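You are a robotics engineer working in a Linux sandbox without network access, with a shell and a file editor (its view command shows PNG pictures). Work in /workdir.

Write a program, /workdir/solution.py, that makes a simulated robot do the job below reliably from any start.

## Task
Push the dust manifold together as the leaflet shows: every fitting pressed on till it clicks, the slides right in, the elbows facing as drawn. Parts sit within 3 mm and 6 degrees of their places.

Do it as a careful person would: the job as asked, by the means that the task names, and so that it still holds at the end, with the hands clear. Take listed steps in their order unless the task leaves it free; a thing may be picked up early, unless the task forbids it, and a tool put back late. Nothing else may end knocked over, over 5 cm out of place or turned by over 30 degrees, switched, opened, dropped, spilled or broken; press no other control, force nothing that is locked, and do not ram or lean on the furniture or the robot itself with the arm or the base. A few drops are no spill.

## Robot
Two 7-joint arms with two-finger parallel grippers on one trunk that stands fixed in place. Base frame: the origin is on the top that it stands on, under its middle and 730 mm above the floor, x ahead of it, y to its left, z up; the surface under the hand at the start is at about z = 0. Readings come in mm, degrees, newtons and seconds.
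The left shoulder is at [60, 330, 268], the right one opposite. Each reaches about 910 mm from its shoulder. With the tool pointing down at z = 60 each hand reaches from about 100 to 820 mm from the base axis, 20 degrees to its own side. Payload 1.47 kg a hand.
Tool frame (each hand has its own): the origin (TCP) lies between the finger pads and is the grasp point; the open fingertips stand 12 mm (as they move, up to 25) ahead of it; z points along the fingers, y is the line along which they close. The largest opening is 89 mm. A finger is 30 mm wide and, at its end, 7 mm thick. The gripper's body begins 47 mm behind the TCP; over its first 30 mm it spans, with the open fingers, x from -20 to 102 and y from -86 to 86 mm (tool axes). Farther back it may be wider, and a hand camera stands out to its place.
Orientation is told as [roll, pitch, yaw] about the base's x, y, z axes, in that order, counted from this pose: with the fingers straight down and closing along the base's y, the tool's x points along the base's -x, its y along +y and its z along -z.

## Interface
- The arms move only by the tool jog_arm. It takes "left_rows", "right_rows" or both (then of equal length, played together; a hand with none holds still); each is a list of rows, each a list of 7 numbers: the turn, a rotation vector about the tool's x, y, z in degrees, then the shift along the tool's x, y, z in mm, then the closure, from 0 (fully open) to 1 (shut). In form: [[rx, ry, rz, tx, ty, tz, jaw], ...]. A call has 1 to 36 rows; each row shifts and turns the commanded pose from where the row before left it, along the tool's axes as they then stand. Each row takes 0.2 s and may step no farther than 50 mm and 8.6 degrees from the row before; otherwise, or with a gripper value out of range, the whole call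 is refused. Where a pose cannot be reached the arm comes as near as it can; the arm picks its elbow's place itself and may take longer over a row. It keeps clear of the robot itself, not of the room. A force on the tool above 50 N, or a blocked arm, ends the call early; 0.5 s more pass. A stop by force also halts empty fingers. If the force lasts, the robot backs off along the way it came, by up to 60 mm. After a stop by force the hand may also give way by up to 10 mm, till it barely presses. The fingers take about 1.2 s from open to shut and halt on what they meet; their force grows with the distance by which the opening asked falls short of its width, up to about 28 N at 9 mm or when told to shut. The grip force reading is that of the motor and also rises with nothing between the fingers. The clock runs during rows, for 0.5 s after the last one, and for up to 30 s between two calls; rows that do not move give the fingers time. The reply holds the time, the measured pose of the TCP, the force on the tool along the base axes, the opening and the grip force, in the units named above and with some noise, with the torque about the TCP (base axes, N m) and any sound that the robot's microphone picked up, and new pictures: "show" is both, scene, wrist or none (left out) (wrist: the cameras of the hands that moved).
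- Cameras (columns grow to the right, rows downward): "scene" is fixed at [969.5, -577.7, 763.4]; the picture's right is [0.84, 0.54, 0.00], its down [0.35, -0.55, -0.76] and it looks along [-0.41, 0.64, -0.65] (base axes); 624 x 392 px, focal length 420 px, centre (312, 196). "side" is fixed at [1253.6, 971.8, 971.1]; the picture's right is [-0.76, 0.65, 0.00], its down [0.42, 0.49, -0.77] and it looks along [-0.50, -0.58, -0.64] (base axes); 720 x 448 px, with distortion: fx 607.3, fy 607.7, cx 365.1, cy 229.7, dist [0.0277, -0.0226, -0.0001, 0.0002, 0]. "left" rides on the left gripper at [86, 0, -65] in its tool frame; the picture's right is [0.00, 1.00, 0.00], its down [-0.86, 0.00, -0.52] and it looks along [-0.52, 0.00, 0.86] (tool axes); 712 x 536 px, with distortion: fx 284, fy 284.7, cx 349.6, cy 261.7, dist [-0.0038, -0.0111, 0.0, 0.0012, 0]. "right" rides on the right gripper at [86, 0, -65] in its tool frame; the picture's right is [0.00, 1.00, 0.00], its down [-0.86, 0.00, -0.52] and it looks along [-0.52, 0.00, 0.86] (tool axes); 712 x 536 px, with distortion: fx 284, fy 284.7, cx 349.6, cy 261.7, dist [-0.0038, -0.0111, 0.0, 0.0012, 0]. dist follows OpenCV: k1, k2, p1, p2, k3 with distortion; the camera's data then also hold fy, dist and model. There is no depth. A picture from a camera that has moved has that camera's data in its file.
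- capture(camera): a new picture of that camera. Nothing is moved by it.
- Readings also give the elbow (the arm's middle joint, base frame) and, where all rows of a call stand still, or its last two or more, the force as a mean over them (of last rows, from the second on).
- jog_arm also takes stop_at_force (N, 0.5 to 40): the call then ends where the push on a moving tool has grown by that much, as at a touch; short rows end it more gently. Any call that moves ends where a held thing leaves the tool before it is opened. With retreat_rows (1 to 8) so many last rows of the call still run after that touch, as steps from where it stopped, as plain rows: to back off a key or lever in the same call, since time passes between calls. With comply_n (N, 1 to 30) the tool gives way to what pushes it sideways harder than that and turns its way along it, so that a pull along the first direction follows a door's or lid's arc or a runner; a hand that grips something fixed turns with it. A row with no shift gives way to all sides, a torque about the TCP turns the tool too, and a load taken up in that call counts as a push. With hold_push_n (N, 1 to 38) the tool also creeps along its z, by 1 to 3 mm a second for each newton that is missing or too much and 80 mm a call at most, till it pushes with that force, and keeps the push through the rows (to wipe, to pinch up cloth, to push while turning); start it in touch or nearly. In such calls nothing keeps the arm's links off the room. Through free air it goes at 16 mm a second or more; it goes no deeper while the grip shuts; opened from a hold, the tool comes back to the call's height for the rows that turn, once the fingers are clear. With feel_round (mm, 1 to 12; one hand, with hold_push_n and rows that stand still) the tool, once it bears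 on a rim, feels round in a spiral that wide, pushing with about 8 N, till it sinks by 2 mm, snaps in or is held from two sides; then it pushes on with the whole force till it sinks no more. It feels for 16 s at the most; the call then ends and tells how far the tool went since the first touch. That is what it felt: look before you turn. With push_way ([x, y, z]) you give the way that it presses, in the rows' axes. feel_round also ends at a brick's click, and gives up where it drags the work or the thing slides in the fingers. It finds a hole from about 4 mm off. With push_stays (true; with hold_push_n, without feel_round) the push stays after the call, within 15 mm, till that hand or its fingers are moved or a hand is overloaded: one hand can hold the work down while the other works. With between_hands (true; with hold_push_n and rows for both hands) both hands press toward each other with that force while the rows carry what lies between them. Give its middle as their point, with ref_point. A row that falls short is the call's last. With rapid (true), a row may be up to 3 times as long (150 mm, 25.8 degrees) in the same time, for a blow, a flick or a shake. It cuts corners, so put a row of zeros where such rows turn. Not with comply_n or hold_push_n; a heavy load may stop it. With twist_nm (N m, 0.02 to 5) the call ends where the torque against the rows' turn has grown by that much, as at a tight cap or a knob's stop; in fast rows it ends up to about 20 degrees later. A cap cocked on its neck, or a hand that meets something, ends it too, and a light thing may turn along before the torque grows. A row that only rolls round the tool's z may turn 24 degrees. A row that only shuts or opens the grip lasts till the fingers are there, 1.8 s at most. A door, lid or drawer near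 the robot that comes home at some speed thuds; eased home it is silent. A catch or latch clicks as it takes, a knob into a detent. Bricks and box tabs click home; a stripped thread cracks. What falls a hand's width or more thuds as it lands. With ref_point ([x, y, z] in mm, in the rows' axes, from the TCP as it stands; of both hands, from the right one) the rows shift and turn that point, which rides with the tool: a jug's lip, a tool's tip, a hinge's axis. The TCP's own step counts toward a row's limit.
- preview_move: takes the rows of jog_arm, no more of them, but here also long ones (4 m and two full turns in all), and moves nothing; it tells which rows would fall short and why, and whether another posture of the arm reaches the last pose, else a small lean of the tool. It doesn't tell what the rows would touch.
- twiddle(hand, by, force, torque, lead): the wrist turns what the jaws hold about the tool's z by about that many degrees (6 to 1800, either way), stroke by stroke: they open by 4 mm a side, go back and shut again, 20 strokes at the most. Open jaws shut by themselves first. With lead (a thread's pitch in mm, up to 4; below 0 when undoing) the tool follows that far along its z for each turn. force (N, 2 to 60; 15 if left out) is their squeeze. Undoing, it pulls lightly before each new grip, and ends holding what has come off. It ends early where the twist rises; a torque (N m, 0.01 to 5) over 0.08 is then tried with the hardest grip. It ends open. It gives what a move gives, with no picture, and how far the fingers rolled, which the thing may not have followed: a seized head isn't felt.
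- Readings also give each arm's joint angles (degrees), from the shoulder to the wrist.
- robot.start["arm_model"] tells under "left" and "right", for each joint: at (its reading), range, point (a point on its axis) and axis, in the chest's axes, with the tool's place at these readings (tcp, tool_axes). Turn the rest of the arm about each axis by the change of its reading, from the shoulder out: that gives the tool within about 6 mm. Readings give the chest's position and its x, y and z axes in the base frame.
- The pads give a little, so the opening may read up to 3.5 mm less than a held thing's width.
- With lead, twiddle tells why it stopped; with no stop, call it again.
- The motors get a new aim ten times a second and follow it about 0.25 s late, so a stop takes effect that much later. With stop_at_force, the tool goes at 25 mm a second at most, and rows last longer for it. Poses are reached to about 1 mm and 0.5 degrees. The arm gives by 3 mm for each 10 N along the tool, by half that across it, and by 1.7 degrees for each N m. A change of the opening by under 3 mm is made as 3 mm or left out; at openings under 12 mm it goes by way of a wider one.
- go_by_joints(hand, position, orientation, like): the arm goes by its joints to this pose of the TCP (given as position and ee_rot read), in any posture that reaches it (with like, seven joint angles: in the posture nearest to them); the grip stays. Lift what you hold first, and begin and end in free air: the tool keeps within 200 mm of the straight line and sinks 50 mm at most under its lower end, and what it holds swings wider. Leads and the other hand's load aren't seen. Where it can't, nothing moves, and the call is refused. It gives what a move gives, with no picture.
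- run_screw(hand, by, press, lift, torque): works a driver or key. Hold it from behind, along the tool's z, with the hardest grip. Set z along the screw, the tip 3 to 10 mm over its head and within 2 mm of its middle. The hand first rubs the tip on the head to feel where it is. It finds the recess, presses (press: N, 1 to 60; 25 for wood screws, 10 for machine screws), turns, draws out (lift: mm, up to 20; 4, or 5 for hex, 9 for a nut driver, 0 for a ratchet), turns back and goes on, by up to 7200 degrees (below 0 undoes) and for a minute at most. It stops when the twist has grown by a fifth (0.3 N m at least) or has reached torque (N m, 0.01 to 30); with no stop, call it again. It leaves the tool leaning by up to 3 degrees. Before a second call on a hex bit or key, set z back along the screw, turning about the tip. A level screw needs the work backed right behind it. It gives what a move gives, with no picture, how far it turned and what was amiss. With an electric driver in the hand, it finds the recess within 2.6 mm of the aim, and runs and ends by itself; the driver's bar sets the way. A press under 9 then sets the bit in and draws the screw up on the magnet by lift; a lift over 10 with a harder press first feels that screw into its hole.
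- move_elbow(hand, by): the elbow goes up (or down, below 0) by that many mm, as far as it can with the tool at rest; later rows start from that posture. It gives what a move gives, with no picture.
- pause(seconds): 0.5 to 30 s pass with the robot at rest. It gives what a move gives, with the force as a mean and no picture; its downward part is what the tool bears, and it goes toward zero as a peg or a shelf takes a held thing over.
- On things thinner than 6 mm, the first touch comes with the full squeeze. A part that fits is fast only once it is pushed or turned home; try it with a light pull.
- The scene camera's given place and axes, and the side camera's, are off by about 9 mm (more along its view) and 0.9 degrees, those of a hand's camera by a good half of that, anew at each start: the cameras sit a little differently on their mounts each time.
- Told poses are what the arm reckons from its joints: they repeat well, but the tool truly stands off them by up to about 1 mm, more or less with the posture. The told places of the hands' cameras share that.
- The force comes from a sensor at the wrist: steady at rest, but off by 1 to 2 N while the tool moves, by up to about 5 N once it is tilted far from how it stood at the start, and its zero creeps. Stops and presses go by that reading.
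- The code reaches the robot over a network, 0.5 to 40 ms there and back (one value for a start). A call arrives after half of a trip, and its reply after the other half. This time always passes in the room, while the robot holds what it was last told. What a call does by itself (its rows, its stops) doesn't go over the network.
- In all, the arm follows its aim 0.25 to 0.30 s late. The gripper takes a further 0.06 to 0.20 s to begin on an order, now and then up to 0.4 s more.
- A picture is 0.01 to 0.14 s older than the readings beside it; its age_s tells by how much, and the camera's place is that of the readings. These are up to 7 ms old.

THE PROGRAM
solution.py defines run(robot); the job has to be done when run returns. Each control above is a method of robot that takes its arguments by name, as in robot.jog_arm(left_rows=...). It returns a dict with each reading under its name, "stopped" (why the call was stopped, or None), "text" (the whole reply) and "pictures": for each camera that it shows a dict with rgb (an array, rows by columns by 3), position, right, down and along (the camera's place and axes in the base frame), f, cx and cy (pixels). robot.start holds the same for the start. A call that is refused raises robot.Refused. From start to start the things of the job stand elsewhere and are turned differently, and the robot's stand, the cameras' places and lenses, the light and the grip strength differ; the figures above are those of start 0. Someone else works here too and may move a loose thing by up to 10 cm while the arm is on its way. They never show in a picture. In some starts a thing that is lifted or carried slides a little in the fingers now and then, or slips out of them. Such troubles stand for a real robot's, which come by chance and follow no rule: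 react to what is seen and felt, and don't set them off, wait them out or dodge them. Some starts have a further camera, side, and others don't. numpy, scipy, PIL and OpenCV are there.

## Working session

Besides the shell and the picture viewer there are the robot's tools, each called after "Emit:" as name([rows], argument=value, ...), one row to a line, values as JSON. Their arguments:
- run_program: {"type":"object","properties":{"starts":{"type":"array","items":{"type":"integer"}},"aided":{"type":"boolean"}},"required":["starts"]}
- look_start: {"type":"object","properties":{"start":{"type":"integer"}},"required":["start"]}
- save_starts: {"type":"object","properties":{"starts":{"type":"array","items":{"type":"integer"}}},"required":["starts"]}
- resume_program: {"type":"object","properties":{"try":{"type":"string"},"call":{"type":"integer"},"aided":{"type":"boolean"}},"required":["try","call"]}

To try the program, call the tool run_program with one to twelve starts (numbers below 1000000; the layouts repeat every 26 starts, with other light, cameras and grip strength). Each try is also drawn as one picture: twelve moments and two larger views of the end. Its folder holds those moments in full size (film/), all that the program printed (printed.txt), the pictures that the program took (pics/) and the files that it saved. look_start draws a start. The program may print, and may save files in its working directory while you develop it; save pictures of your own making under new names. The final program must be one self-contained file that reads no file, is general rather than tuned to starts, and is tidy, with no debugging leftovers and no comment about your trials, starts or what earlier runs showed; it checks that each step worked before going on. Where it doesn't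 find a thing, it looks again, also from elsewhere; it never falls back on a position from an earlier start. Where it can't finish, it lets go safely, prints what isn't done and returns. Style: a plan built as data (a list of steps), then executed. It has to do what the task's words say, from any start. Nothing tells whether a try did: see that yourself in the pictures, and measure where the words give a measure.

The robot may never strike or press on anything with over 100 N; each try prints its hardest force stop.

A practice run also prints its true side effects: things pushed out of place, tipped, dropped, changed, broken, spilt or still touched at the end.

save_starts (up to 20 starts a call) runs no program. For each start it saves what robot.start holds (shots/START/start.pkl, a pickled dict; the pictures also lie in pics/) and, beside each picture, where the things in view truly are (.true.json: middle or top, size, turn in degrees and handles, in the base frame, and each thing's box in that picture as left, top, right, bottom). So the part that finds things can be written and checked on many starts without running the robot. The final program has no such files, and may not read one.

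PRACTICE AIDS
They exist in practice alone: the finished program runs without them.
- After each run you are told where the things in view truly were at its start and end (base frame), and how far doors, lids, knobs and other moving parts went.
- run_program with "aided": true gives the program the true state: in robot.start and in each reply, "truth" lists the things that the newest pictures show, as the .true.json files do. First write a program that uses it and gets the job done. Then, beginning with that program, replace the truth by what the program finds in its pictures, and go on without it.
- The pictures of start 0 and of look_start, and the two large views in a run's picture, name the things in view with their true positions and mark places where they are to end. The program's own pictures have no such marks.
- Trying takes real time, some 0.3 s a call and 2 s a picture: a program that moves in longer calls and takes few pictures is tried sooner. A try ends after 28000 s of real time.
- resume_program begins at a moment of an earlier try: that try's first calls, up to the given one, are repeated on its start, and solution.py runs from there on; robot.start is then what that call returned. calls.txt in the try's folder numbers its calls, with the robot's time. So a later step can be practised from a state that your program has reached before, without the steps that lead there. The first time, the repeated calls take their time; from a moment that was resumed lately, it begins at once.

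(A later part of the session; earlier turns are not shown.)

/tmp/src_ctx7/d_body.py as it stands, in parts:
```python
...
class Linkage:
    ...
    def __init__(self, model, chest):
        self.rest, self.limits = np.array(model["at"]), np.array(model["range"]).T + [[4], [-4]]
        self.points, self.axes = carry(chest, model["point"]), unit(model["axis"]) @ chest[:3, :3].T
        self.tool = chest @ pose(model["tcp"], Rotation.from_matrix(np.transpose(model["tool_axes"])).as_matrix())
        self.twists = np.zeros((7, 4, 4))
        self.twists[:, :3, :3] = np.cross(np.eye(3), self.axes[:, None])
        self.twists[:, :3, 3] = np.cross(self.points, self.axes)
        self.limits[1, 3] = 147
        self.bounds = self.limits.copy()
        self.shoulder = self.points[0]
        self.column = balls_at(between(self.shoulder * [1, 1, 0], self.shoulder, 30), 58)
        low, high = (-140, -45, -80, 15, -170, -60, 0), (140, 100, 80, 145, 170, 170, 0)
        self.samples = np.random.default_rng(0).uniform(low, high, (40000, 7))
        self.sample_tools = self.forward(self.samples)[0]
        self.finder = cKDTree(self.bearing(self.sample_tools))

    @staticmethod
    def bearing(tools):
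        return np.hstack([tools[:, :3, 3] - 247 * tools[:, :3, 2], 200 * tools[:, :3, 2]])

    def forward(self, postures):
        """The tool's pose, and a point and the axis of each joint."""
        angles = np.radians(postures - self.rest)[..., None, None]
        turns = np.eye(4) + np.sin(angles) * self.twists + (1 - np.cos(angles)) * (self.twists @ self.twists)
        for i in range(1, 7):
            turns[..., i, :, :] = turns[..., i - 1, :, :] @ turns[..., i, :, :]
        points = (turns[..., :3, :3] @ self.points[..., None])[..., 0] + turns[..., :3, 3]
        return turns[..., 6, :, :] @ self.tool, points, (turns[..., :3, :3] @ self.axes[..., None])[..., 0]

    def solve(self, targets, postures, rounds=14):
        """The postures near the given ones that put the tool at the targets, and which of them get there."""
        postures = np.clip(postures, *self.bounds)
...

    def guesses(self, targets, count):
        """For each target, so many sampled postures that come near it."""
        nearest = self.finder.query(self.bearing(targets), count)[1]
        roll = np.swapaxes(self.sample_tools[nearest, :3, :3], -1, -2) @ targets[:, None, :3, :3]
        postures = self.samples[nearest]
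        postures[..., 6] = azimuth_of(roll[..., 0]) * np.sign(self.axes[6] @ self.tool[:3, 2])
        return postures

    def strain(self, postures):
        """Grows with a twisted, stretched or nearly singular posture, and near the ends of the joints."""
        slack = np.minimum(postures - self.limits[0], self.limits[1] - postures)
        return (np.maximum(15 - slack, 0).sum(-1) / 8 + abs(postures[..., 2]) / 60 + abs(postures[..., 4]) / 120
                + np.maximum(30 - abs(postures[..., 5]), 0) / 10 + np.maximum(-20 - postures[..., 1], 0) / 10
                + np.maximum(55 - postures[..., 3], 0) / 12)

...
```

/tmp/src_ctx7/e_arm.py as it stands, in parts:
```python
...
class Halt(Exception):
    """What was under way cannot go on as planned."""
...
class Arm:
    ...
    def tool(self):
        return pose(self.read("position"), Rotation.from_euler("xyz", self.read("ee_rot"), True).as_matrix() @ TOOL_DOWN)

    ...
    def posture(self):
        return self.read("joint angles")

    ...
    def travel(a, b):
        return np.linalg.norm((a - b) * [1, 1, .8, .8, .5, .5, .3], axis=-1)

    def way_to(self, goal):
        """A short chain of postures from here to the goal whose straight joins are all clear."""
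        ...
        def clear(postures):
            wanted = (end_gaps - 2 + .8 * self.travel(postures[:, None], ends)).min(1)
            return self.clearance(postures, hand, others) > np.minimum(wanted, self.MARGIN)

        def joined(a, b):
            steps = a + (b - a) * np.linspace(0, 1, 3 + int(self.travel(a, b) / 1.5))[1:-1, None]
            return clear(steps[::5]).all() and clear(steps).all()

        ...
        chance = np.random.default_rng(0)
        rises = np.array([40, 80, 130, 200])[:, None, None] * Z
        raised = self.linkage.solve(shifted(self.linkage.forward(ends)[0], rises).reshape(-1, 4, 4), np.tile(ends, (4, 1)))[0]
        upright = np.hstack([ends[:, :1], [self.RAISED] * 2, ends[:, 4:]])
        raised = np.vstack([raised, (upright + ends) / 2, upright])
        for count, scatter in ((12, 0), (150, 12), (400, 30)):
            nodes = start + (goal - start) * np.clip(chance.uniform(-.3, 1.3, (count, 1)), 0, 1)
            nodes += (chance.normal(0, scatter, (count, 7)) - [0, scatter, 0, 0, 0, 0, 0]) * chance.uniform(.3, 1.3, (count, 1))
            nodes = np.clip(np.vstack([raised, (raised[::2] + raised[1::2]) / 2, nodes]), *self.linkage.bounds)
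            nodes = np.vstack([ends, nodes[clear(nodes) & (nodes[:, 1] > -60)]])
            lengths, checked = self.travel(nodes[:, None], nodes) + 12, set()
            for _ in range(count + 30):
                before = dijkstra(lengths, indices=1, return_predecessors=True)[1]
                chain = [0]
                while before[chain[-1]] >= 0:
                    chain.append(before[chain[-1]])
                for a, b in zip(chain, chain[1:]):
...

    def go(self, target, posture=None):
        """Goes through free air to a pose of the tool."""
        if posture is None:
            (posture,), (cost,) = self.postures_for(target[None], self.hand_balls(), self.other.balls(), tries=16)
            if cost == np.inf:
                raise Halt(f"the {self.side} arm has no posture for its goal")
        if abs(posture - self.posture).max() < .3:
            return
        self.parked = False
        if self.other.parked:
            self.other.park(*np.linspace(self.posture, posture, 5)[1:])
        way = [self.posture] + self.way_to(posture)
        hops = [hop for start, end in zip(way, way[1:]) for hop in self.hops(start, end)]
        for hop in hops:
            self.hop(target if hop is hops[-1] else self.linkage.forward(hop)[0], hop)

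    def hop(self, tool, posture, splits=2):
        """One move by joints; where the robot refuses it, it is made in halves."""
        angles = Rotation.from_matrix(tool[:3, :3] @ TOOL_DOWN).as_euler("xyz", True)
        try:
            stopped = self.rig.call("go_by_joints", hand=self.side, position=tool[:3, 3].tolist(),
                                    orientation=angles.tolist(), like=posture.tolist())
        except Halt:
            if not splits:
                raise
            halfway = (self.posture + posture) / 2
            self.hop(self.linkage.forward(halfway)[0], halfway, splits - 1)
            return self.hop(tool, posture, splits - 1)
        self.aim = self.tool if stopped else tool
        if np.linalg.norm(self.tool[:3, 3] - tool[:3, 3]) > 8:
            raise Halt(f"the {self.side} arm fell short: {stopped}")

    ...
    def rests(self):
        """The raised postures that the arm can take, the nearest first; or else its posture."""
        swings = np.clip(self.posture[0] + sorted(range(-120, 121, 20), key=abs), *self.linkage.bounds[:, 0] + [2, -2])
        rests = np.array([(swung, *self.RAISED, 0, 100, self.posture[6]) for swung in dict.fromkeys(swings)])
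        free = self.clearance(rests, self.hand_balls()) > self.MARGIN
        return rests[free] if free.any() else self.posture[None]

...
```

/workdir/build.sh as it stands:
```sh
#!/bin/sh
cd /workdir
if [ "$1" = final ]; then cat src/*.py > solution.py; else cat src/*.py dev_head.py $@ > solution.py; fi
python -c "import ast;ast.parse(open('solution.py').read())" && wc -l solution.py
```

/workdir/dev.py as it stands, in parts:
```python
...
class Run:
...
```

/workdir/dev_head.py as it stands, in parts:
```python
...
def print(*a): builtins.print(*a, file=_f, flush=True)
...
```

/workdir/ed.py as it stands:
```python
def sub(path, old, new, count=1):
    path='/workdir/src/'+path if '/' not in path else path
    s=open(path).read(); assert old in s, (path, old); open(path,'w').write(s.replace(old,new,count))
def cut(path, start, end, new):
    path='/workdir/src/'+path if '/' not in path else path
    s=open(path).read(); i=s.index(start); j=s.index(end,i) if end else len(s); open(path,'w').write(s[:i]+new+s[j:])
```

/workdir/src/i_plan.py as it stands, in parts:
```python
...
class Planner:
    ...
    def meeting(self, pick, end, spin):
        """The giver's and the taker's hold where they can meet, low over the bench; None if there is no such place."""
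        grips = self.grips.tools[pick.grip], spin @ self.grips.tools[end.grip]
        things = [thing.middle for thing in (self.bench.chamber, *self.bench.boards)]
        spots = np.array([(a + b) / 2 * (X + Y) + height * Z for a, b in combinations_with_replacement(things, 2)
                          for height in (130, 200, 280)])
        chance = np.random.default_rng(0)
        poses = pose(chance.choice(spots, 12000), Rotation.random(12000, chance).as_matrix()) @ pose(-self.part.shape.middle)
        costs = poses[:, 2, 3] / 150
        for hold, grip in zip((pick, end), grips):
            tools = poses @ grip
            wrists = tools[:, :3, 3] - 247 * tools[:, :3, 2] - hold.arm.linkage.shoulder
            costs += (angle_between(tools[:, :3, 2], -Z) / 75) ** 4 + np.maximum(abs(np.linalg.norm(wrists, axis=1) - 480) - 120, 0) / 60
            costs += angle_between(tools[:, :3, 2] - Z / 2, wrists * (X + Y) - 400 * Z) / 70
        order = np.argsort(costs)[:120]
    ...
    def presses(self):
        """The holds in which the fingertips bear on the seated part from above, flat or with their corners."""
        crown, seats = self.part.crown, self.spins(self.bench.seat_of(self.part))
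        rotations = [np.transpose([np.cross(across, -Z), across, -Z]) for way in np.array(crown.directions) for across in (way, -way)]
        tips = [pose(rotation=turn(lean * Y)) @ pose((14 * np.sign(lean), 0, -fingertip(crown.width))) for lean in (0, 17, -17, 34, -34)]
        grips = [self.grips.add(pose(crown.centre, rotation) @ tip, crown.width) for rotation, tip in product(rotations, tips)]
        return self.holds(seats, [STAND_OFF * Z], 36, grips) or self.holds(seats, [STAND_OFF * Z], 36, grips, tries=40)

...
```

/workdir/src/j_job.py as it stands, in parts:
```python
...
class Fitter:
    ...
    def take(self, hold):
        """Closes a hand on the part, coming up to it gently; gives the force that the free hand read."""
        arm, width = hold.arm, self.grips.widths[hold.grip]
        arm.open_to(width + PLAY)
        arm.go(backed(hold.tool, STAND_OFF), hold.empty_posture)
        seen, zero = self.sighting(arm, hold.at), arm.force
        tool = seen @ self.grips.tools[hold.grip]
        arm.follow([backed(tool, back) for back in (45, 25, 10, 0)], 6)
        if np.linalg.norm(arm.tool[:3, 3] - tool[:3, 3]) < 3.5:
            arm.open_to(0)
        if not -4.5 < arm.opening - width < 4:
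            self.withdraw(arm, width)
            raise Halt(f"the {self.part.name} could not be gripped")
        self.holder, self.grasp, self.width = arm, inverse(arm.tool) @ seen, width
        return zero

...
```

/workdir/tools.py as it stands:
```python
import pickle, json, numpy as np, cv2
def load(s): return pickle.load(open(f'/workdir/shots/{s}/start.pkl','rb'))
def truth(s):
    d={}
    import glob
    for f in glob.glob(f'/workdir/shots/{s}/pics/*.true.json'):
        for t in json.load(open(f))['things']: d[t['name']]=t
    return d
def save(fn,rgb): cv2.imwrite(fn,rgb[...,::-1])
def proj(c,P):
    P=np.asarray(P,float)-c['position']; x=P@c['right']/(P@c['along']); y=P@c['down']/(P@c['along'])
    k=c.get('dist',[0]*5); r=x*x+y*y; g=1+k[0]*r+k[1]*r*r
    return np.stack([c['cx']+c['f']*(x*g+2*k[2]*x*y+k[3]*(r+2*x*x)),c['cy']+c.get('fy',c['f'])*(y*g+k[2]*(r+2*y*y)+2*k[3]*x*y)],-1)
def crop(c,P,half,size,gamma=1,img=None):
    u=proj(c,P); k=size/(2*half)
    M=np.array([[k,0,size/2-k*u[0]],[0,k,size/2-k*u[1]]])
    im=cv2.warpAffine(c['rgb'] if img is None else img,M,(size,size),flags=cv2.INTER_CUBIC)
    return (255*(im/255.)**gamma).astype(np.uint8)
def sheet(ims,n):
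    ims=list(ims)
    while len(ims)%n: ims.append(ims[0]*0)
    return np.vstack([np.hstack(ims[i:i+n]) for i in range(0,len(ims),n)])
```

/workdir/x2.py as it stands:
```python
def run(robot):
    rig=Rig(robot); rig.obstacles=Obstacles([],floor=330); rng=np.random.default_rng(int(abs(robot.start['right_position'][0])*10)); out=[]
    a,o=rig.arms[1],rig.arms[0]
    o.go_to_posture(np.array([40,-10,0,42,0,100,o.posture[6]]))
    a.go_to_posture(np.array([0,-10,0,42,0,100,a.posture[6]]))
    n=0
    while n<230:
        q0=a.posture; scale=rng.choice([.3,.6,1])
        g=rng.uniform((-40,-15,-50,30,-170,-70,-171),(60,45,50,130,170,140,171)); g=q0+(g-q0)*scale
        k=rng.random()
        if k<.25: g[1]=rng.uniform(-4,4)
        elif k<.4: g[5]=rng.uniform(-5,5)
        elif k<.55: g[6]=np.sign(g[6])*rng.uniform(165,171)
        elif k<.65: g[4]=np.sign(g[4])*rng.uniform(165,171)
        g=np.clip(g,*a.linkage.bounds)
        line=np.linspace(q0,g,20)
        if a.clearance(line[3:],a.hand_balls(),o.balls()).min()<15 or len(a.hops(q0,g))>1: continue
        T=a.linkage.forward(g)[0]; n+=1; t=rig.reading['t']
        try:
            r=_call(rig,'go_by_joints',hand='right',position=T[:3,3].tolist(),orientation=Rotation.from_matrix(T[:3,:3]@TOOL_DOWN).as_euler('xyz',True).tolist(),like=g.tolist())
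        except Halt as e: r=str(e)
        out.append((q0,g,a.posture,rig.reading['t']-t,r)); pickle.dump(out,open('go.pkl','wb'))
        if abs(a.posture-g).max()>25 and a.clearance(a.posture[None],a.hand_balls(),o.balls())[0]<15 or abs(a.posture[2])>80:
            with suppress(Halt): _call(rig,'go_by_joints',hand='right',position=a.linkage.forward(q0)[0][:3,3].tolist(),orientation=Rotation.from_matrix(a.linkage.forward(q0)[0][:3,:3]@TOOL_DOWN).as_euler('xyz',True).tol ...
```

Emit:
run_program(starts=[104,130], aided=true)

```text
start 104: the program crashed; ended at 0 s after 0 calls; force stops 0; side effects: none; picture: runs/024_start104/film.png
truly, at the start (base frame, mm): dust manifold chamber middle [445.0, 135.0, 39.0], turned 87.0 degrees; red gate slide middle [613.0, -107.0, 20.0], turned 85.0 degrees; yellow gate slide middle [624.0, -267.0, 20.0], turned -118.0 degrees; blue gate slide middle [602.0, -178.0, 20.0], turned 81.0 degrees; red blast gate middle [451.0, -187.0, 31.0], turned -87.0 degrees; large riser pipe middle [501.0, 429.0, 31.0], turned 78.0 degrees; large pipe elbow middle [531.0, 501.0, 41.0], turned 88.0 degrees; yellow blast gate middle [387.0, -314.0, 27.0], turned -142.0 degrees; medium riser pipe middle [405.0, 423.0, 27.0], turned -123.0 degrees; medium pipe elbow middle [634.0, 259.0, 17.0], turned -49.0 degrees; blue blast gate middle [505.0, -288.0, 31.0], turned 129.0 degrees; small riser pipe middle [401.0, 568.0, 23.0], turned -6.0 degrees; small pipe elbow middle [644.0, 550.0, 23.0], turned -103.0 degrees; green blanking cap middle [372.0, -219.0, 19.0], turned 112.0 degrees; vacuum hose adaptor middle [511.0, -93.0, 31.0], turned 148.0 degrees; pipe fitting board middle [529.0, 447.0, 11.0], turned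 88.0 degrees
truly, at the end (base frame, mm): dust manifold chamber middle [445.0, 135.0, 39.0], turned 87.0 degrees; red gate slide middle [613.0, -107.0, 20.0], turned 85.0 degrees; yellow gate slide middle [624.0, -267.0, 20.0], turned -118.0 degrees; blue gate slide middle [602.0, -178.0, 20.0], turned 81.0 degrees; red blast gate middle [451.0, -187.0, 31.0], turned -87.0 degrees; large riser pipe middle [501.0, 429.0, 31.0], turned 78.0 degrees; large pipe elbow middle [531.0, 501.0, 41.0], turned 88.0 degrees; yellow blast gate middle [387.0, -314.0, 27.0], turned -142.0 degrees; medium riser pipe middle [405.0, 423.0, 27.0], turned -123.0 degrees; medium pipe elbow middle [634.0, 259.0, 17.0], turned -49.0 degrees; blue blast gate middle [505.0, -288.0, 31.0], turned 129.0 degrees; small riser pipe middle [401.0, 568.0, 23.0], turned -6.0 degrees; small pipe elbow middle [644.0, 550.0, 23.0], turned -103.0 degrees; green blanking cap middle [372.0, -219.0, 19.0], turned 112.0 degrees; vacuum hose adaptor middle [511.0, -93.0, 31.0], turned 148.0 degrees; pipe fitting board middle [529.0, 447.0, 11.0], turned 88.0 degrees
Traceback (most recent call last):
  File "solution.py", line 2530, in run
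    o.go_to_posture(np.array([40,-10,0,42,0,100,o.posture[6]]))
    ~~~~~~~~~~~~~~~^^^^^^^^^^^^^^^^^^^^^^^^^^^^^^^^^^^^^^^^^^^^
  File "solution.py", line 877, in go_to_posture
    self.go(self.linkage.forward(posture)[0], posture)
    ~~~~~~~^^^^^^^^^^^^^^^^^^^^^^^^^^^^^^^^^^^^^^^^^^^
  File "solution.py", line 855, in go
    way = [self.posture] + self.way_to(posture)
                           ~~~~~~~~~~~^^^^^^^^^
  File "solution.py", line 834, in way_to
    raise Halt(f"the {self.side} arm finds no clear way")
<run_path>.Halt: the left arm finds no clear way

start 130: the program crashed; ended at 0 s after 0 calls; force stops 0; side effects: none; picture: runs/024_start130/film.png
truly, at the start (base frame, mm): dust manifold chamber middle [445.0, 135.0, 39.0], turned 87.0 degrees; red gate slide middle [613.0, -107.0, 20.0], turned 85.0 degrees; yellow gate slide middle [625.0, -267.0, 20.0], turned -118.0 degrees; blue gate slide middle [602.0, -178.0, 20.0], turned 81.0 degrees; red blast gate middle [451.0, -187.0, 31.0], turned -87.0 degrees; large riser pipe middle [501.0, 430.0, 31.0], turned 79.0 degrees; large pipe elbow middle [531.0, 501.0, 41.0], turned 88.0 degrees; yellow blast gate middle [387.0, -314.0, 27.0], turned -142.0 degrees; medium riser pipe middle [405.0, 423.0, 27.0], turned -123.0 degrees; medium pipe elbow middle [634.0, 259.0, 17.0], turned -49.0 degrees; blue blast gate middle [505.0, -288.0, 31.0], turned 129.0 degrees; small riser pipe middle [401.0, 568.0, 23.0], turned -6.0 degrees; small pipe elbow middle [644.0, 550.0, 23.0], turned -103.0 degrees; green blanking cap middle [372.0, -219.0, 19.0], turned 112.0 degrees; vacuum hose adaptor middle [511.0, -93.0, 31.0], turned 148.0 degrees; manifold leaflet middle [209.0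, 58.0, 133.0], turned 87.0 degrees
truly, at the end (base frame, mm): dust manifold chamber middle [445.0, 135.0, 39.0], turned 87.0 degrees; red gate slide middle [613.0, -107.0, 20.0], turned 85.0 degrees; yellow gate slide middle [625.0, -267.0, 20.0], turned -118.0 degrees; blue gate slide middle [602.0, -178.0, 20.0], turned 81.0 degrees; red blast gate middle [451.0, -187.0, 31.0], turned -87.0 degrees; large riser pipe middle [501.0, 430.0, 31.0], turned 79.0 degrees; large pipe elbow middle [531.0, 501.0, 41.0], turned 88.0 degrees; yellow blast gate middle [387.0, -314.0, 27.0], turned -142.0 degrees; medium riser pipe middle [405.0, 423.0, 27.0], turned -123.0 degrees; medium pipe elbow middle [634.0, 259.0, 17.0], turned -49.0 degrees; blue blast gate middle [505.0, -288.0, 31.0], turned 129.0 degrees; small riser pipe middle [401.0, 568.0, 23.0], turned -6.0 degrees; small pipe elbow middle [644.0, 550.0, 23.0], turned -103.0 degrees; green blanking cap middle [372.0, -219.0, 19.0], turned 112.0 degrees; vacuum hose adaptor middle [511.0, -93.0, 31.0], turned 148.0 degrees; manifold leaflet middle [209.0, 58.0, 133.0], turned 87.0 degrees
Traceback (most recent call last):
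  File "solution.py", line 2530, in run
    o.go_to_posture(np.array([40,-10,0,42,0,100,o.posture[6]]))
    ~~~~~~~~~~~~~~~^^^^^^^^^^^^^^^^^^^^^^^^^^^^^^^^^^^^^^^^^^^^
  File "solution.py", line 877, in go_to_posture
    self.go(self.linkage.forward(posture)[0], posture)
    ~~~~~~~^^^^^^^^^^^^^^^^^^^^^^^^^^^^^^^^^^^^^^^^^^^
  File "solution.py", line 855, in go
    way = [self.posture] + self.way_to(posture)
                           ~~~~~~~~~~~^^^^^^^^^
  File "solution.py", line 834, in way_to
    raise Halt(f"the {self.side} arm finds no clear way")
<run_path>.Halt: the left arm finds no clear way
```

```bash
cd /workdir; sed -i 's/floor=330/floor=100/; s/or len(a.hops(q0,g))>1: continue/or len(a.hops(q0,g))>1 or a.moving_balls(line)[:,12:,2].min()<370: continue/' x2.py; ./build.sh x2.py
```

```text
2550 solution.py
```

Emit:
run_program(starts=[104,130], aided=true)

```text
start 104: the program ran to its end; ended at 602 s after 233 calls; force stops 0; side effects: none; picture: runs/025_start104/film.png
truly, at the start (base frame, mm): dust manifold chamber middle [445.0, 135.0, 39.0], turned 87.0 degrees; red gate slide middle [613.0, -107.0, 20.0], turned 85.0 degrees; yellow gate slide middle [624.0, -267.0, 20.0], turned -118.0 degrees; blue gate slide middle [602.0, -178.0, 20.0], turned 81.0 degrees; red blast gate middle [451.0, -187.0, 31.0], turned -87.0 degrees; large riser pipe middle [501.0, 429.0, 31.0], turned 78.0 degrees; large pipe elbow middle [531.0, 501.0, 41.0], turned 88.0 degrees; yellow blast gate middle [387.0, -314.0, 27.0], turned -142.0 degrees; medium riser pipe middle [405.0, 423.0, 27.0], turned -123.0 degrees; medium pipe elbow middle [634.0, 259.0, 17.0], turned -49.0 degrees; blue blast gate middle [505.0, -288.0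, 31.0], turned 129.0 degrees; small riser pipe middle [401.0, 568.0, 23.0], turned -6.0 degrees; small pipe elbow middle [644.0, 550.0, 23.0], turned -103.0 degrees; green blanking cap middle [372.0, -219.0, 19.0], turned 112.0 degrees; vacuum hose adaptor middle [511.0, -93.0, 31.0], turned 148.0 degrees; pipe fitting board middle [529.0, 447.0, 11.0], turned 88.0 degrees
truly, at the end (base frame, mm): dust manifold chamber middle [445.0, 135.0, 39.0], turned 87.0 degrees; red gate slide middle [613.0, -107.0, 20.0], turned 85.0 degrees; yellow gate slide middle [624.0, -267.0, 20.0], turned -118.0 degrees; blue gate slide middle [602.0, -178.0, 20.0], turned 81.0 degrees; red blast gate middle [451.0, -187.0, 31.0], turned -87.0 degrees; large riser pipe middle [501.0, 429.0, 31.0], turned 78.0 degrees; large pipe elbow middle [531.0, 501.0, 41.0], turned 88.0 degrees; yellow blast gate middle [387.0, -314.0, 27.0], turned -142.0 degrees; medium riser pipe middle [405.0, 423.0, 27.0], turned -123.0 degrees; medium pipe elbow middle [634.0, 259.0, 17.0], turned -49.0 degrees; blue blast gate middle [505.0, -288.0, 31.0], turned 129.0 degrees; small riser pipe middle [401.0, 568.0, 23.0], turned -6.0 degrees; small pipe elbow middle [644.0, 550.0, 23.0], turned -103.0 degrees; green blanking cap middle [372.0, -219.0, 19.0], turned 112.0 degrees; vacuum hose adaptor middle [511.0, -93.0, 31.0], turned 148.0 degrees

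start 130: the program ran to its end; ended at 591 s after 232 calls; force stops 0; side effects: none; picture: runs/025_start130/film.png
truly, at the start (base frame, mm): dust manifold chamber middle [445.0, 135.0, 39.0], turned 87.0 degrees; red gate slide middle [613.0, -107.0, 20.0], turned 85.0 degrees; yellow gate slide middle [625.0, -267.0, 20.0], turned -118.0 degrees; blue gate slide middle [602.0, -178.0, 20.0], turned 81.0 degrees; red blast gate middle [451.0, -187.0, 31.0], turned -87.0 degrees; large riser pipe middle [501.0, 430.0, 31.0], turned 79.0 degrees; large pipe elbow middle [531.0, 501.0, 41.0], turned 88.0 degrees; yellow blast gate middle [387.0, -314.0, 27.0], turned -142.0 degrees; medium riser pipe middle [405.0, 423.0, 27.0], turned -123.0 degrees; medium pipe elbow middle [634.0, 259.0, 17.0], turned -49.0 degrees; blue blast gate middle [505.0, -288.0, 31.0], turned 129.0 degrees; small riser pipe middle [401.0, 568.0, 23.0], turned -6.0 degrees; small pipe elbow middle [644.0, 550.0, 23.0], turned -103.0 degrees; green blanking cap middle [372.0, -219.0, 19.0], turned 112.0 degrees; vacuum hose adaptor middle [511.0, -93.0, 31.0], turned 148.0 degrees; manifold leaflet middle [209.0, 58.0, 133.0], turned 87.0 degrees
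truly, at the end (base frame, mm): dust manifold chamber middle [445.0, 135.0, 39.0], turned 87.0 degrees; red gate slide middle [613.0, -107.0, 20.0], turned 85.0 degrees; yellow gate slide middle [625.0, -267.0, 20.0], turned -118.0 degrees; blue gate slide middle [602.0, -178.0, 20.0], turned 81.0 degrees; red blast gate middle [451.0, -187.0, 31.0], turned -87.0 degrees; large riser pipe middle [501.0, 430.0, 31.0], turned 79.0 degrees; large pipe elbow middle [531.0, 501.0, 41.0], turned 88.0 degrees; yellow blast gate middle [387.0, -314.0, 27.0], turned -142.0 degrees; medium riser pipe middle [405.0, 423.0, 27.0], turned -123.0 degrees; medium pipe elbow middle [634.0, 259.0, 17.0], turned -49.0 degrees; blue blast gate middle [505.0, -288.0, 31.0], turned 129.0 degrees; small riser pipe middle [401.0, 568.0, 23.0], turned -6.0 degrees; small pipe elbow middle [644.0, 550.0, 23.0], turned -103.0 degrees; green blanking cap middle [372.0, -219.0, 19.0], turned 112.0 degrees; vacuum hose adaptor middle [511.0, -93.0, 31.0], turned 148.0 degrees
```

```bash
cd /workdir; cat > t40.py <<'E'
from dev import *
O=[x for d in ('104','130') for x in pickle.load(open(f'runs/025_start{d}/go.pkl','rb'))]
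np.set_printoptions(precision=0)
print(len(O),sum(1 for o in O if o[4]))
for q0,g,q,t,r in O:
    if r or abs(q-g).max()>14: print('%4.0f'%abs(q-g).max(),'from',q0.round().astype(int),'like',g.round().astype(int),'got',q.round().astype(int),'%.1f'%t,(r or '')[26:70])
E
python t40.py
```

```text
460 9
  97 from [   1  -10    0   42    0  100 -137] like [ -4   4   6  55 -31   3 -98] got [   1  -10    0   42    0  100 -137] 0.0 it found no way there; nothing moved
  96 from [ -11   -8  -16   99  -79  -13 -104] like [-24  -3   2 113 -38 -40 -25] got [-120  -25   76  107  -43  -55    8] 3.0 
  16 from [ 37  16  -1  47  11   3 -27] like [  9  11  -2  50 168 -28  91] got [ -1  11  14  50 157 -28  98] 3.8 
  19 from [ -1  11  14  50 157 -28  98] like [ 11   8  23  70  97 -15  22] got [ 15   9  18  64 117 -15   3] 2.6 
  23 from [ -10   16   -7   61   79   37 -151] like [ 55  -2 -23  60  47 -39  37] got [ 32  -2  -2  60  48 -39  38] 4.5 
  22 from [32  7  1 71  0 -4  1] like [ 18  -1  12  86 -38  27  54] got [ 40  -1  -9  86 -39  27  55] 1.8 
  17 from [  2  -2   0  62 -68  -5 -42] like [   2    5  -31   38  -92  -69 -168] got [ -11    4  -14   40  -96  -67 -169] 3.3 
  62 from [ 16  13  -4  56 103   4  16] like [-16  23  15  60 166  49 -29] got [ 16  13  -4  56 103   4  16] 0.0 it found no way there; nothing moved
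 181 from [ 20  10 -23  88 -56 -17 163] like [-39   2 -26 114 -48 -61 -44] got [-38 -18 -12 118 131  39 137] 5.2 
 155 from [-32   0 -22  36 -66  83 171] like [ -4  -3 -35  81 -28  -7  16] got [-32   0 -22  36 -66  83 171] 0.0 it found no way there; nothing moved
  15 from [ 32   3  13  91 -73  82  55] like [  2   2  16 101 -73  67 -81] got [ 16   2   1 101 -72  67 -82] 3.4 
  16 from [-12  11   8  74  83  -4  36] like [ 26   3 -21  75 -68  47 -11] got [ 11   3  -5  75 -69  48 -11] 3.7 
  19 from [-32   6   4 106  38  10 -53] like [ 10  -1   4  98 108 -10  52] got [ -8  -1  22  98 109 -10  52] 2.8 
 156 from [ -8  -3   7  57 -27  43  84] like [ -15  -15   35  115 -167   62  -72] got [ -8  -3   7  57 -27  43  84] 0.0 it found no way there; nothing moved
 105 from [-26   3  -3  58 -64  53   4] like [ -16   10   12   69 -169   33   33] got [-26   3  -3  58 -64  53   4] 0.0 it found no way there; nothing moved
  20 from [-36  12   2  92   4  11  38] like [-21   4 -18 112 -26 -29 169] got [ -3   5 -38 111 -29 -30 174] 3.6 
  16 from [   1  -10    0   42    0  100 -138] like [ 14   3  -5  67 -49 109 -65] got [  0   3  10  67 -50 109 -64] 2.2 
  34 from [-13  -3  34  53  22  82 -88] like [ -1  -2  33  69  47  48 -73] got [-13  -3  34  53  22  82 -88] 0.0 it found no way there; nothing moved
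  31 from [-14   4  32  55  11  72 -57] like [ -5  -1 -27  94  -5  51 -27] got [-36  -1   3  94  -4  52 -28] 1.9 
  17 from [ 28   2 -12 104  31  26  -3] like [ 45  -1 -30 103  25  49  76] got [ 28  -1 -13 102  25  49  76] 2.2 
  80 from [ 37  -1   8  83  50  62 -78] like [  20    5   -4   89  -36   -5 -118] got [-47  17  76  82 -82   9 -89] 3.3 
  55 from [  -8   -5   20   79   37   88 -107] like [-17   6  23  79  56   5 -47] got [ 31   7 -32  77  70  10 -55] 2.4 
  14 from [ 23  20   8  52  23  83 116] like [  5   0  17  68  16  48 113] got [ 20   0   3  67  16  49 113] 1.4 
  27 from [  -6    2   13   76 -167   20  -44] like [ 17   0 -18  77 -51  16 -10] got [-10   0   9  77 -50  16 -11] 3.0 
  20 from [ -14   11   12   70 -119   -3  -18] like [ -13    5   -2   78 -123  -13  168] got [ -15    3   -2   83 -103  -13  148] 4.3 
  16 from [ 12  -4   8  68   9   3 150] like [-18  -1  15  98 -60  41  84] got [ -2  -1  -1  98 -60  41  84] 2.9 
  14 from [  8  -1 -22  81 -58  33  43] like [ -1   2  -2  79 -74  30  37] got [ 12   2 -16  79 -73  29  36] 1.9 
  86 from [   2   -4  -12   65 -170   19   -4] like [  31   -5  -17  102 -170   90   82] got [   2   -4  -12   65 -170   19   -4] 0.0 it found no way there; nothing moved
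  16 from [-12  -4 -11  86 -26 -35  31] like [-24  -2  -1  75 -12 -19  92] got [ -7  -2 -17  75 -11 -19  90] 1.9 
  17 from [  20    4   17   53 -168   56 -155] like [  30    3    1   56  -94   66 -132] got [  14    3   18   56  -96   66 -132] 2.2 
  14 from [  14    3   18   56  -96   66 -132] like [ 39   4   3  75  28   4 -62] got [ 25   4  17  75  26   3 -60] 3.2 
  14 from [  0  -7  -1 102 -62  42  54] like [ 18   3 -11  96 -68  43  48] got [  4   3   3  96 -69  44  48] 1.3 
 132 from [ 14   2   0  87 -33  36  75] like [  22    7   14   96 -166   49   89] got [ 14   2   0  87 -33  36  75] 0.0 it found no way there; nothing moved
  15 from [ 17  12  -9  89 -14  26  31] like [ 43  -1   1  98 170  35  20] got [ 28  -1  15  98 170  35  20] 4.4 
  15 from [ 37   6  12  82   9  78 168] like [ -6  -2   1  96 -56   4 113] got [  9  -2 -14  96 -58   4 114] 2.1 
  28 from [21 -4 -5 51 92 34 67] like [ -16   -2   19   61   -8   45 -125] got [  11   -2   -7   61  -10   46 -124] 4.5 
  22 from [ 11   4  -6  54 -49  40 -50] like [ 13  -4 -26  76  12  -5 -86] got [ -9  -4  -4  75  25  -4 -97] 2.2 
 195 from [ 28   9  -4  42  16  73 114] like [-17  33  -2  75 123  73 -82] got [ 28   9  -4  42  16  73 114] 0.0 it found no way there; nothing moved
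 131 from [ 28   9  -4  42  16  73 114] like [ -8   2  14  69 -13  36  37] got [123 -35 -69  65 -81  60  60] 2.7 
```

```bash
cd /workdir; cat src/c_things.py
```

```text
# ---------------------------------------------------------------- the things on the bench

# How strongly a fit resists each shift and turn away from the pose that it starts from, and each single step.
FREE, LEVEL = (0, 0, 0, 0, 0, 0), (0, 0, 1e12, 1e12, 1e12, 0)
KNOWN, NEAR, STEADY = (10, 10, 10, 6, 6, 6), (1, 1, 1, 10, 10, 10), (3, 3, 3, 80, 80, 30)
PINCHED = .7, 6, .7, 2, .2, 2
DAMPING = .02, .02, .02, .01, .01, .01

# The chamber's ports as x, y and pipe radius, and the heights at which things sit on them.
PORTS = {"red": (-100, -42, 20), "yellow": (5, -42, 16), "blue": (105, -42, 12.5),
         "cap": (-50, 52, 18), "adaptor": (60, 52, 22.5)}
DECK, FLANGE, STUB, SOCKET, PLATE_TOP, SLOT = 55, 63, 14, 15, 29, (19.6, 24.1)
RISER_LENGTHS = {"red": 84, "yellow": 69, "blue": 54}
ELBOW_FACINGS = {"red": 180, "yellow": -90, "blue": 0}
SIZES = {"red": "large", "yellow": "medium", "blue": "small"}


@dataclass(eq=False)
class Thing:
    name: str
    shape: Shape
    pose: np.ndarray = None
    stiffness: tuple = LEVEL
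    in_shadow: bool = False
    axes: np.ndarray = field(default_factory=lambda: np.eye(3))
    damping = DAMPING

    @property
    def middle(self):
        return carry(self.pose, self.shape.middle)

    def nudge(self, change):
        self.pose = twist(self.middle, (change.reshape(2, 3) @ self.axes.T).ravel()) @ self.pose


@dataclass(eq=False)
class Part(Thing):
    """A loose part. Its seat is its pose on its mate, or else on the chamber; sits is its pose on the chamber once it is on.

    Sides tells how many turns about z look alike, 0 for all. Its crown is where the fingertips can bear on it
    from above, its leads are other poses that it may have, and its failures are holds that came to nothing.
    """
    stiffness: tuple = FREE
    kind: str = ""
    colour: str = ""
    radius: float = 0.0
    sides: int = 1
    mate: str = ""
    seat: np.ndarray = None
    handles: tuple = ()
    crown: "Handle" = None
    leads: list = field(default_factory=list)
    failures: list = field(default_factory=list)
    sits: np.ndarray = None
    held_fast: bool = False

    @property
    def fitted(self):
        return self.sits is not None

    @property
    def is_round(self):
        return self.sides == 0


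@dataclass
class Handle:
    """A place where a part can be pinched, along any of some directions."""
    centre: tuple
    width: float
    directions: np.ndarray
    cost: float = 0.0


def outline(half_x, half_y, z):
    return [(-half_x, -half_y, z), (half_x, -half_y, z), (half_x, half_y, z), (-half_x, half_y, z), (-half_x, -half_y, z)]


def socket(radius, paint):
    """The inside and the outside of a socket, from its floor round its lip."""
    return [(radius + 1, STUB, paint), (radius + 1.3, 0, paint), (radius + 3.35, 0, paint)]


def chamber_shape():
    box = Block((-150, -90, 0), (150, 90, DECK), ("any", "any", "wood"), lines=[outline(149.6, 89.6, DECK)])
    flange, top = FLANGE - .6, FLANGE + STUB - .2
    return Shape(box, *(Tube([(0, DECK, None), (r + 5.8, DECK, "dark"), (r + 5.8, flange, "dark"), (r - .25, flange, "white"),
                              (r - .25, top, "white"), (r - 3, top, "any"), (r - 3, flange, None), (0, flange, None)], (x, y, 0))
                        for x, y, r in PORTS.values()))


def leaflet_shape():
    lines = [[(-210, 0, 0), (210, 0, 0), (210, 0, 305), (-210, 0, 305), (-210, 0, 0)]]
    lines += [[(-201, 0, z), (201, 0, z)] for z in (145, 279)] + [[(x, 0, 9), (x, 0, 279)] for x in (-100, 0, 100)]
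    return Shape(Block((-210, 0, 0), (210, 3, 305), "paper", lines=lines, frame=pose(rotation=turn(-30 * X)), spacing=6),
                 Block((-210, 0, 0), (210, 193, 2), "paper", spacing=6,
                       lines=[[(-210, 0, 2), (-210, 193, 2), (210, 193, 2), (210, 0, 2)]]))


def board_shape():
    return Shape(Block((-125, -155, 0), (125, 155, 9), ("any", "any", "grey"), lines=[outline(125, 155, 9)]))


def pegs_shape():
    return Shape(*(Tube([(0, 9, None), (r, 9, "any"), (r, 22, "peg"), (0, 22, None)], (x, y, 0))
                   for x, y, r in ((60, 0, 14.5), (-60, -40, 10.5), (60, -100, 7))))


def cap_shape():
    return Shape(Tube([(0, STUB, "green"), *socket(17.5, "green"), (20.85, 20, "green"), (0, 20, None)]))


def adaptor_shape():
    return Shape(Tube([*socket(22, "dark"), (25.35, SOCKET, "dark"), (22, 18.6, "dark"), (17.3, 43.3, "dark"),
                       (16.4, 66, "dark"), (14.6, 66, "dark"), (14.6, 43.3, None), (19.5, STUB, None)]))


def gate_shape(r, paint):
    stub, bore, top = r - .25, r - 3.4, PLATE_TOP + STUB
    return Shape(Tube([*socket(r, paint), (r + 3.35, 14.4, None), (stub, 14.4, None), (stub, 28.8, paint), (stub, top, paint),
                       (bore, top, paint), (bore, 28.8, None), (bore, STUB, None)]),
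                 Block((-r - 8, -r - 8.1, 14.4), (r + 8, r + 8.1, 28.8), paint, bore=bore))


def slide_shape(r, paint):
    side, end = r + 2.25, r + 17.2
    edges = [[(-side, -end, 4.2), (side, -end, 4.2), (side, end - 4, 4.2), (side - 2, end, 2.6), (2 - side, end, 2.6),
              (-side, end - 4, 4.2), (-side, -end, 4.2)], [(-side, end - 4, 4.2), (side, end - 4, 4.2)]]
    return Shape(Block((-side, -end, 0), (side, end, 4.2), "any", lines=edges),
                 Block((-6.6, 1.2 - end, 4.2), (6.6, 16.3 - end, 21.5), paint))


def riser_shape(r, length, paint):
    return Shape(Tube([*socket(r, "white"), (r + 3.45, 15.4, "white"), (r + .1, 19.2, "white"), (r + .1, 22.6, paint),
                       (r + .1, 31.8, "white"), (r + .1, length + .1, "white"), (r - 2.7, length + .1, "any"),
                       (r - 2.7, 32, None), (r - 2.7, STUB, None)]))


def elbow_shape(r):
    ring = 19.1 + (r + 3) * np.pi / 2
    return Shape(Tube([*socket(r, "grey"), (r + 3.35, 15.2, "grey"), (r, 19.1, "grey"), (r, ring - .1, "dark"),
                       (r + 1.6, ring - .1, "dark"), (r + 1.6, ring + 11.9, "dark"), (r - 3, ring + 11.9, "dark"),
                       (r - 3, ring, None), (r - 3, STUB, None)], bend=(19.1, r + 3)))


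def all_parts():
    """The loose parts by name."""
    def port(name):
        return pose((*PORTS[name][:2], FLANGE))

    round_z = level(np.arange(0, 180, 15))
    parts = [Part("cap", cap_shape(), kind="cap", colour="green", sides=0, seat=port("cap"),
                  handles=[Handle(12 * Z, 42.5, [Y])], crown=Handle(20 * Z, 14, [Y])),
             Part("adaptor", adaptor_shape(), kind="adaptor", colour="dark", sides=0, seat=port("adaptor"),
                  handles=[Handle(55 * Z, 35.5, [Y]), Handle(8 * Z, 52, [Y], 1), Handle(33 * Z, 66, [Z], 6)],
                  crown=Handle(66 * Z, 22, [Y]))]
    for colour, size in SIZES.items():
        r, length = PORTS[colour][2], RISER_LENGTHS[colour]
        gate, riser = f"{colour} gate", f"{size} riser"
        knob, mouth, bend_top = (0, -r - 8.5, 14), (r + 9, 0, r + 22), (-3, 0, 19 + np.sqrt((r + 4) * (3 * r + 2)))
        parts += [
            Part(gate, gate_shape(r, colour), kind="gate", colour=colour, radius=r, sides=4, seat=port(colour),
                 handles=[Handle(22 * Z, 2 * r + 16, [X, Y]), Handle(36 * Z, 2 * r, round_z[::2], .5)],
                 crown=Handle((PLATE_TOP + STUB) * Z, 2 * r - 11, round_z)),
            Part(f"{colour} slide", slide_shape(r, colour), kind="slide", colour=colour, radius=r,
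                 mate=gate, seat=pose((0, -13, 19.7)),
                 handles=[Handle(knob, 14, [X]), Handle(knob, 15.5, [Y], .3), Handle((0, -r - 9, 2), 2 * r + 4, [X], 3)],
                 crown=Handle((0, 2, 1), 2 * r + 48, [Y])),
            Part(riser, riser_shape(r, length, colour), kind="riser", colour=colour, radius=r, sides=0,
                 mate=gate, seat=pose(PLATE_TOP * Z),
                 handles=[Handle((length - 15) * Z, 2 * r, [Y]), Handle((length / 2 + 6) * Z, 2 * r, [Y]),
                          Handle(8 * Z, 2 * r + 7, [Y], 1.5), Handle(length / 2 * Z, length, [Z], 6)],
                 crown=Handle(length * Z, 2 * r - 11, [Y])),
            Part(f"{size} elbow", elbow_shape(r), kind="elbow", colour="dark", radius=r,
                 mate=riser, seat=pose((length - STUB) * Z, turn(ELBOW_FACINGS[colour] * Z)),
                 handles=[Handle(8 * Z, 2 * r + 7, round_z), Handle((5.75, 0, 19), 2 * r + 18.5, [X], .5),
                          Handle(mouth, 2 * r + 3, round_z @ turn(90 * Y), 1.6)],
                 crown=Handle(bend_top, 0, [X]))]
    return {part.name: part for part in parts}
```

```bash
cd /workdir; cat t32.py; cat ed.py; python - <<'E'
import pickle,numpy as np
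from dev import *
R=Run('023_start150'); print(R.start['arm_model']['right']['range'], R.start['arm_model']['left']['range'])
E
```

```text
from t31 import *
for d,n in (('w23','small elbow'),('016_start128','yellow slide'),('w9','adaptor')):
    b,p=setup(d,n); pl=Planner(b,p)
    print(d,p.middle,[(a.side,a.linkage.bounds[:,0].round().tolist()) for a in b.rig.arms]); 
    print(b.rig.arms[0].linkage.limits.round().tolist())
    h=pl.picks(); print(' now',len(h))
    for a in b.rig.arms:
        K=a.linkage; rng=np.random.default_rng(1)
        s=K.samples.copy(); s[:,0]-=180*np.sign(s[:,0]); s[:,1]*=-1; s[:,2]-=180*np.sign(s[:,2])
        K.samples=s; K.strain=lambda q: np.zeros(len(q))
    h=pl.picks(); print(' flipped',len(h),[(x.arm.side,x.posture.round().tolist(),round(x.cost,1)) for x in h[:3]])
def sub(path, old, new, count=1):
    path='/workdir/src/'+path if '/' not in path else path
    s=open(path).read(); assert old in s, (path, old); open(path,'w').write(s.replace(old,new,count))
def cut(path, start, end, new):
    path='/workdir/src/'+path if '/' not in path else path
    s=open(path).read(); i=s.index(start); j=s.index(end,i) if end else len(s); open(path,'w').write(s[:i]+new+s[j:])
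[[-175.0, 175.0], [-116.0, 118.0], [-175.0, 175.0], [-3.0, 181.0], [-175.0, 175.0], [-95.0, 178.0], [-175.0, 175.0]] [[-175.0, 175.0], [-116.0, 118.0], [-175.0, 175.0], [-3.0, 181.0], [-175.0, 175.0], [-95.0, 178.0], [-175.0, 175.0]]
```

```bash
cd /workdir; export OMP_NUM_THREADS=1 OPENBLAS_NUM_THREADS=1; rm -rf /tmp/src_ctx8; cp -r src /tmp/src_ctx8; cat > /tmp/p.py <<'E'
import sys; sys.path.insert(0,'/workdir')
from ed import *
sub('d_body.py','''np.array(model["range"]).T + [[4], [-4]]''','''np.array(model["range"]).T + np.outer((1, -1), (8, 4, 8, 4, 10, 4, 4))''')
sub('d_body.py','''    def guesses(self, targets, count):
        """For each target, so many sampled postures that come near it."""
''','''    @staticmethod
    def definite(postures):
        """The postures, moved off those where two joints line up, for there the tool's pose leaves the posture open."""
        return np.copysign(np.maximum(abs(postures), (0, 7, 0, 0, 0, 8, 0)), postures)

    def guesses(self, targets, count):
        """For each target, so many sampled postures that come near it; all past the twentieth have the shoulder turned over."""
''')
sub('d_body.py','''np.sign(self.axes[6] @ self.tool[:3, 2])
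        return postures
''','''np.sign(self.axes[6] @ self.tool[:3, 2])
        postures[:, 20:, :3] = postures[:, 20:, :3] * (1, -1, 1) - np.sign(postures[:, 20:, :3]) * (180, 0, 180)
        return postures
''')
sub('d_body.py','''                + np.maximum(55 - postures[..., 3], 0) / 12)''','''                + np.maximum(55 - postures[..., 3], 0) / 12 + np.maximum(7 - abs(postures[..., 1]), 0) / 12)''')
cut('e_arm.py','''        def joined(a, b):''','''        chance = np.random.default_rng(0)''','''        def join(a, b):
            steps = np.linspace(a, b, 3 + int(self.travel(a, b) / 1.5))[1:]
            if not clear(steps[::5]).all():
                return None
            if self.swings_wide(a, b):
                halfway = self.linkage.definite((a + b) / 2)
                return (first := join(a, halfway)) and (second := join(halfway, b)) and first + second
            return [b] if clear(steps).all() else None

        if direct := join(start, goal):
            return direct
''')
cut('e_arm.py','''            nodes = np.clip(np.vstack([raised, (raised[::2]''','''    def go(self, target''','''            nodes = np.vstack([raised, (raised[::2] + raised[1::2]) / 2, nodes])
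            nodes = np.clip(self.linkage.definite(nodes), *self.linkage.bounds)
            nodes = np.vstack([ends, nodes[clear(nodes) & (nodes[:, 1] > -60)]])
            lengths, joins = self.travel(nodes[:, None], nodes) + 12, {}
            for _ in range(count + 30):
                before = dijkstra(lengths, indices=1, return_predecessors=True)[1]
                chain = [0]
                while before[chain[-1]] >= 0:
                    chain.append(before[chain[-1]])
                for a, b in zip(chain, chain[1:]):
                    joins[a, b] = joins.get((a, b)) or join(nodes[a], nodes[b])
                    if not joins[a, b]:
                        lengths[a, b] = lengths[b, a] = 0
                        break
                else:
                    if len(chain) > 1:
                        return [hop for link in zip(chain, chain[1:]) for hop in joins[link]]
        raise Halt(f"the {self.side} arm finds no clear way")

    def swings_wide(self, start, end):
        """Whether the tool strays from its chord between two postures by more than the robot lets it."""
        places = self.linkage.forward(np.linspace(start, end, 13))[0][:, :3, 3]
        bulge = np.linalg.norm(places - np.linspace(places[0], places[-1], 13), axis=1).max()
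        return bulge > 130 or places[:, 2].min() < places[[0, -1], 2].min() - 30

''')
cut('e_arm.py','''        way = [self.posture] + self.way_to(posture)''','''    def hop(self''','''        for hop in self.way_to(posture)[:-1]:
            self.hop(self.linkage.forward(hop)[0], hop)
        self.hop(target, posture)

''')
sub('e_arm.py','''            halfway = (self.posture + posture) / 2
''','''            halfway = self.linkage.definite((self.posture + posture) / 2)
''')
sub('e_arm.py','''        swings = np.clip(self.posture[0] + sorted(''','''        heading = self.posture[0] - 180 * np.sign(self.posture[0]) * (self.posture[1] < -35)
        swings = np.clip(heading + sorted(''')
sub('j_job.py','-4.5 < arm.opening - width < 4','-6 < arm.opening - width < 4')
E
python /tmp/p.py; sed -i 's/tries=40/tries=50/g' src/i_plan.py; (python mock.py -v w23:small_elbow 2>&1 | tail -8) & python mock.py -v 016_start128:yellow_slide 2>&1 | tail -8; wait
```

```text
== 016_start128 [-170.  119.] [  4. 169.]
  yellow slide | 14.0 r14/30 r14/30 
  calls 27 cpu 5
== w23 [-33. 169.] [-75. 169.]
  small elbow | 14.8 l32/30 l32/75 
  calls 28 cpu 6
```

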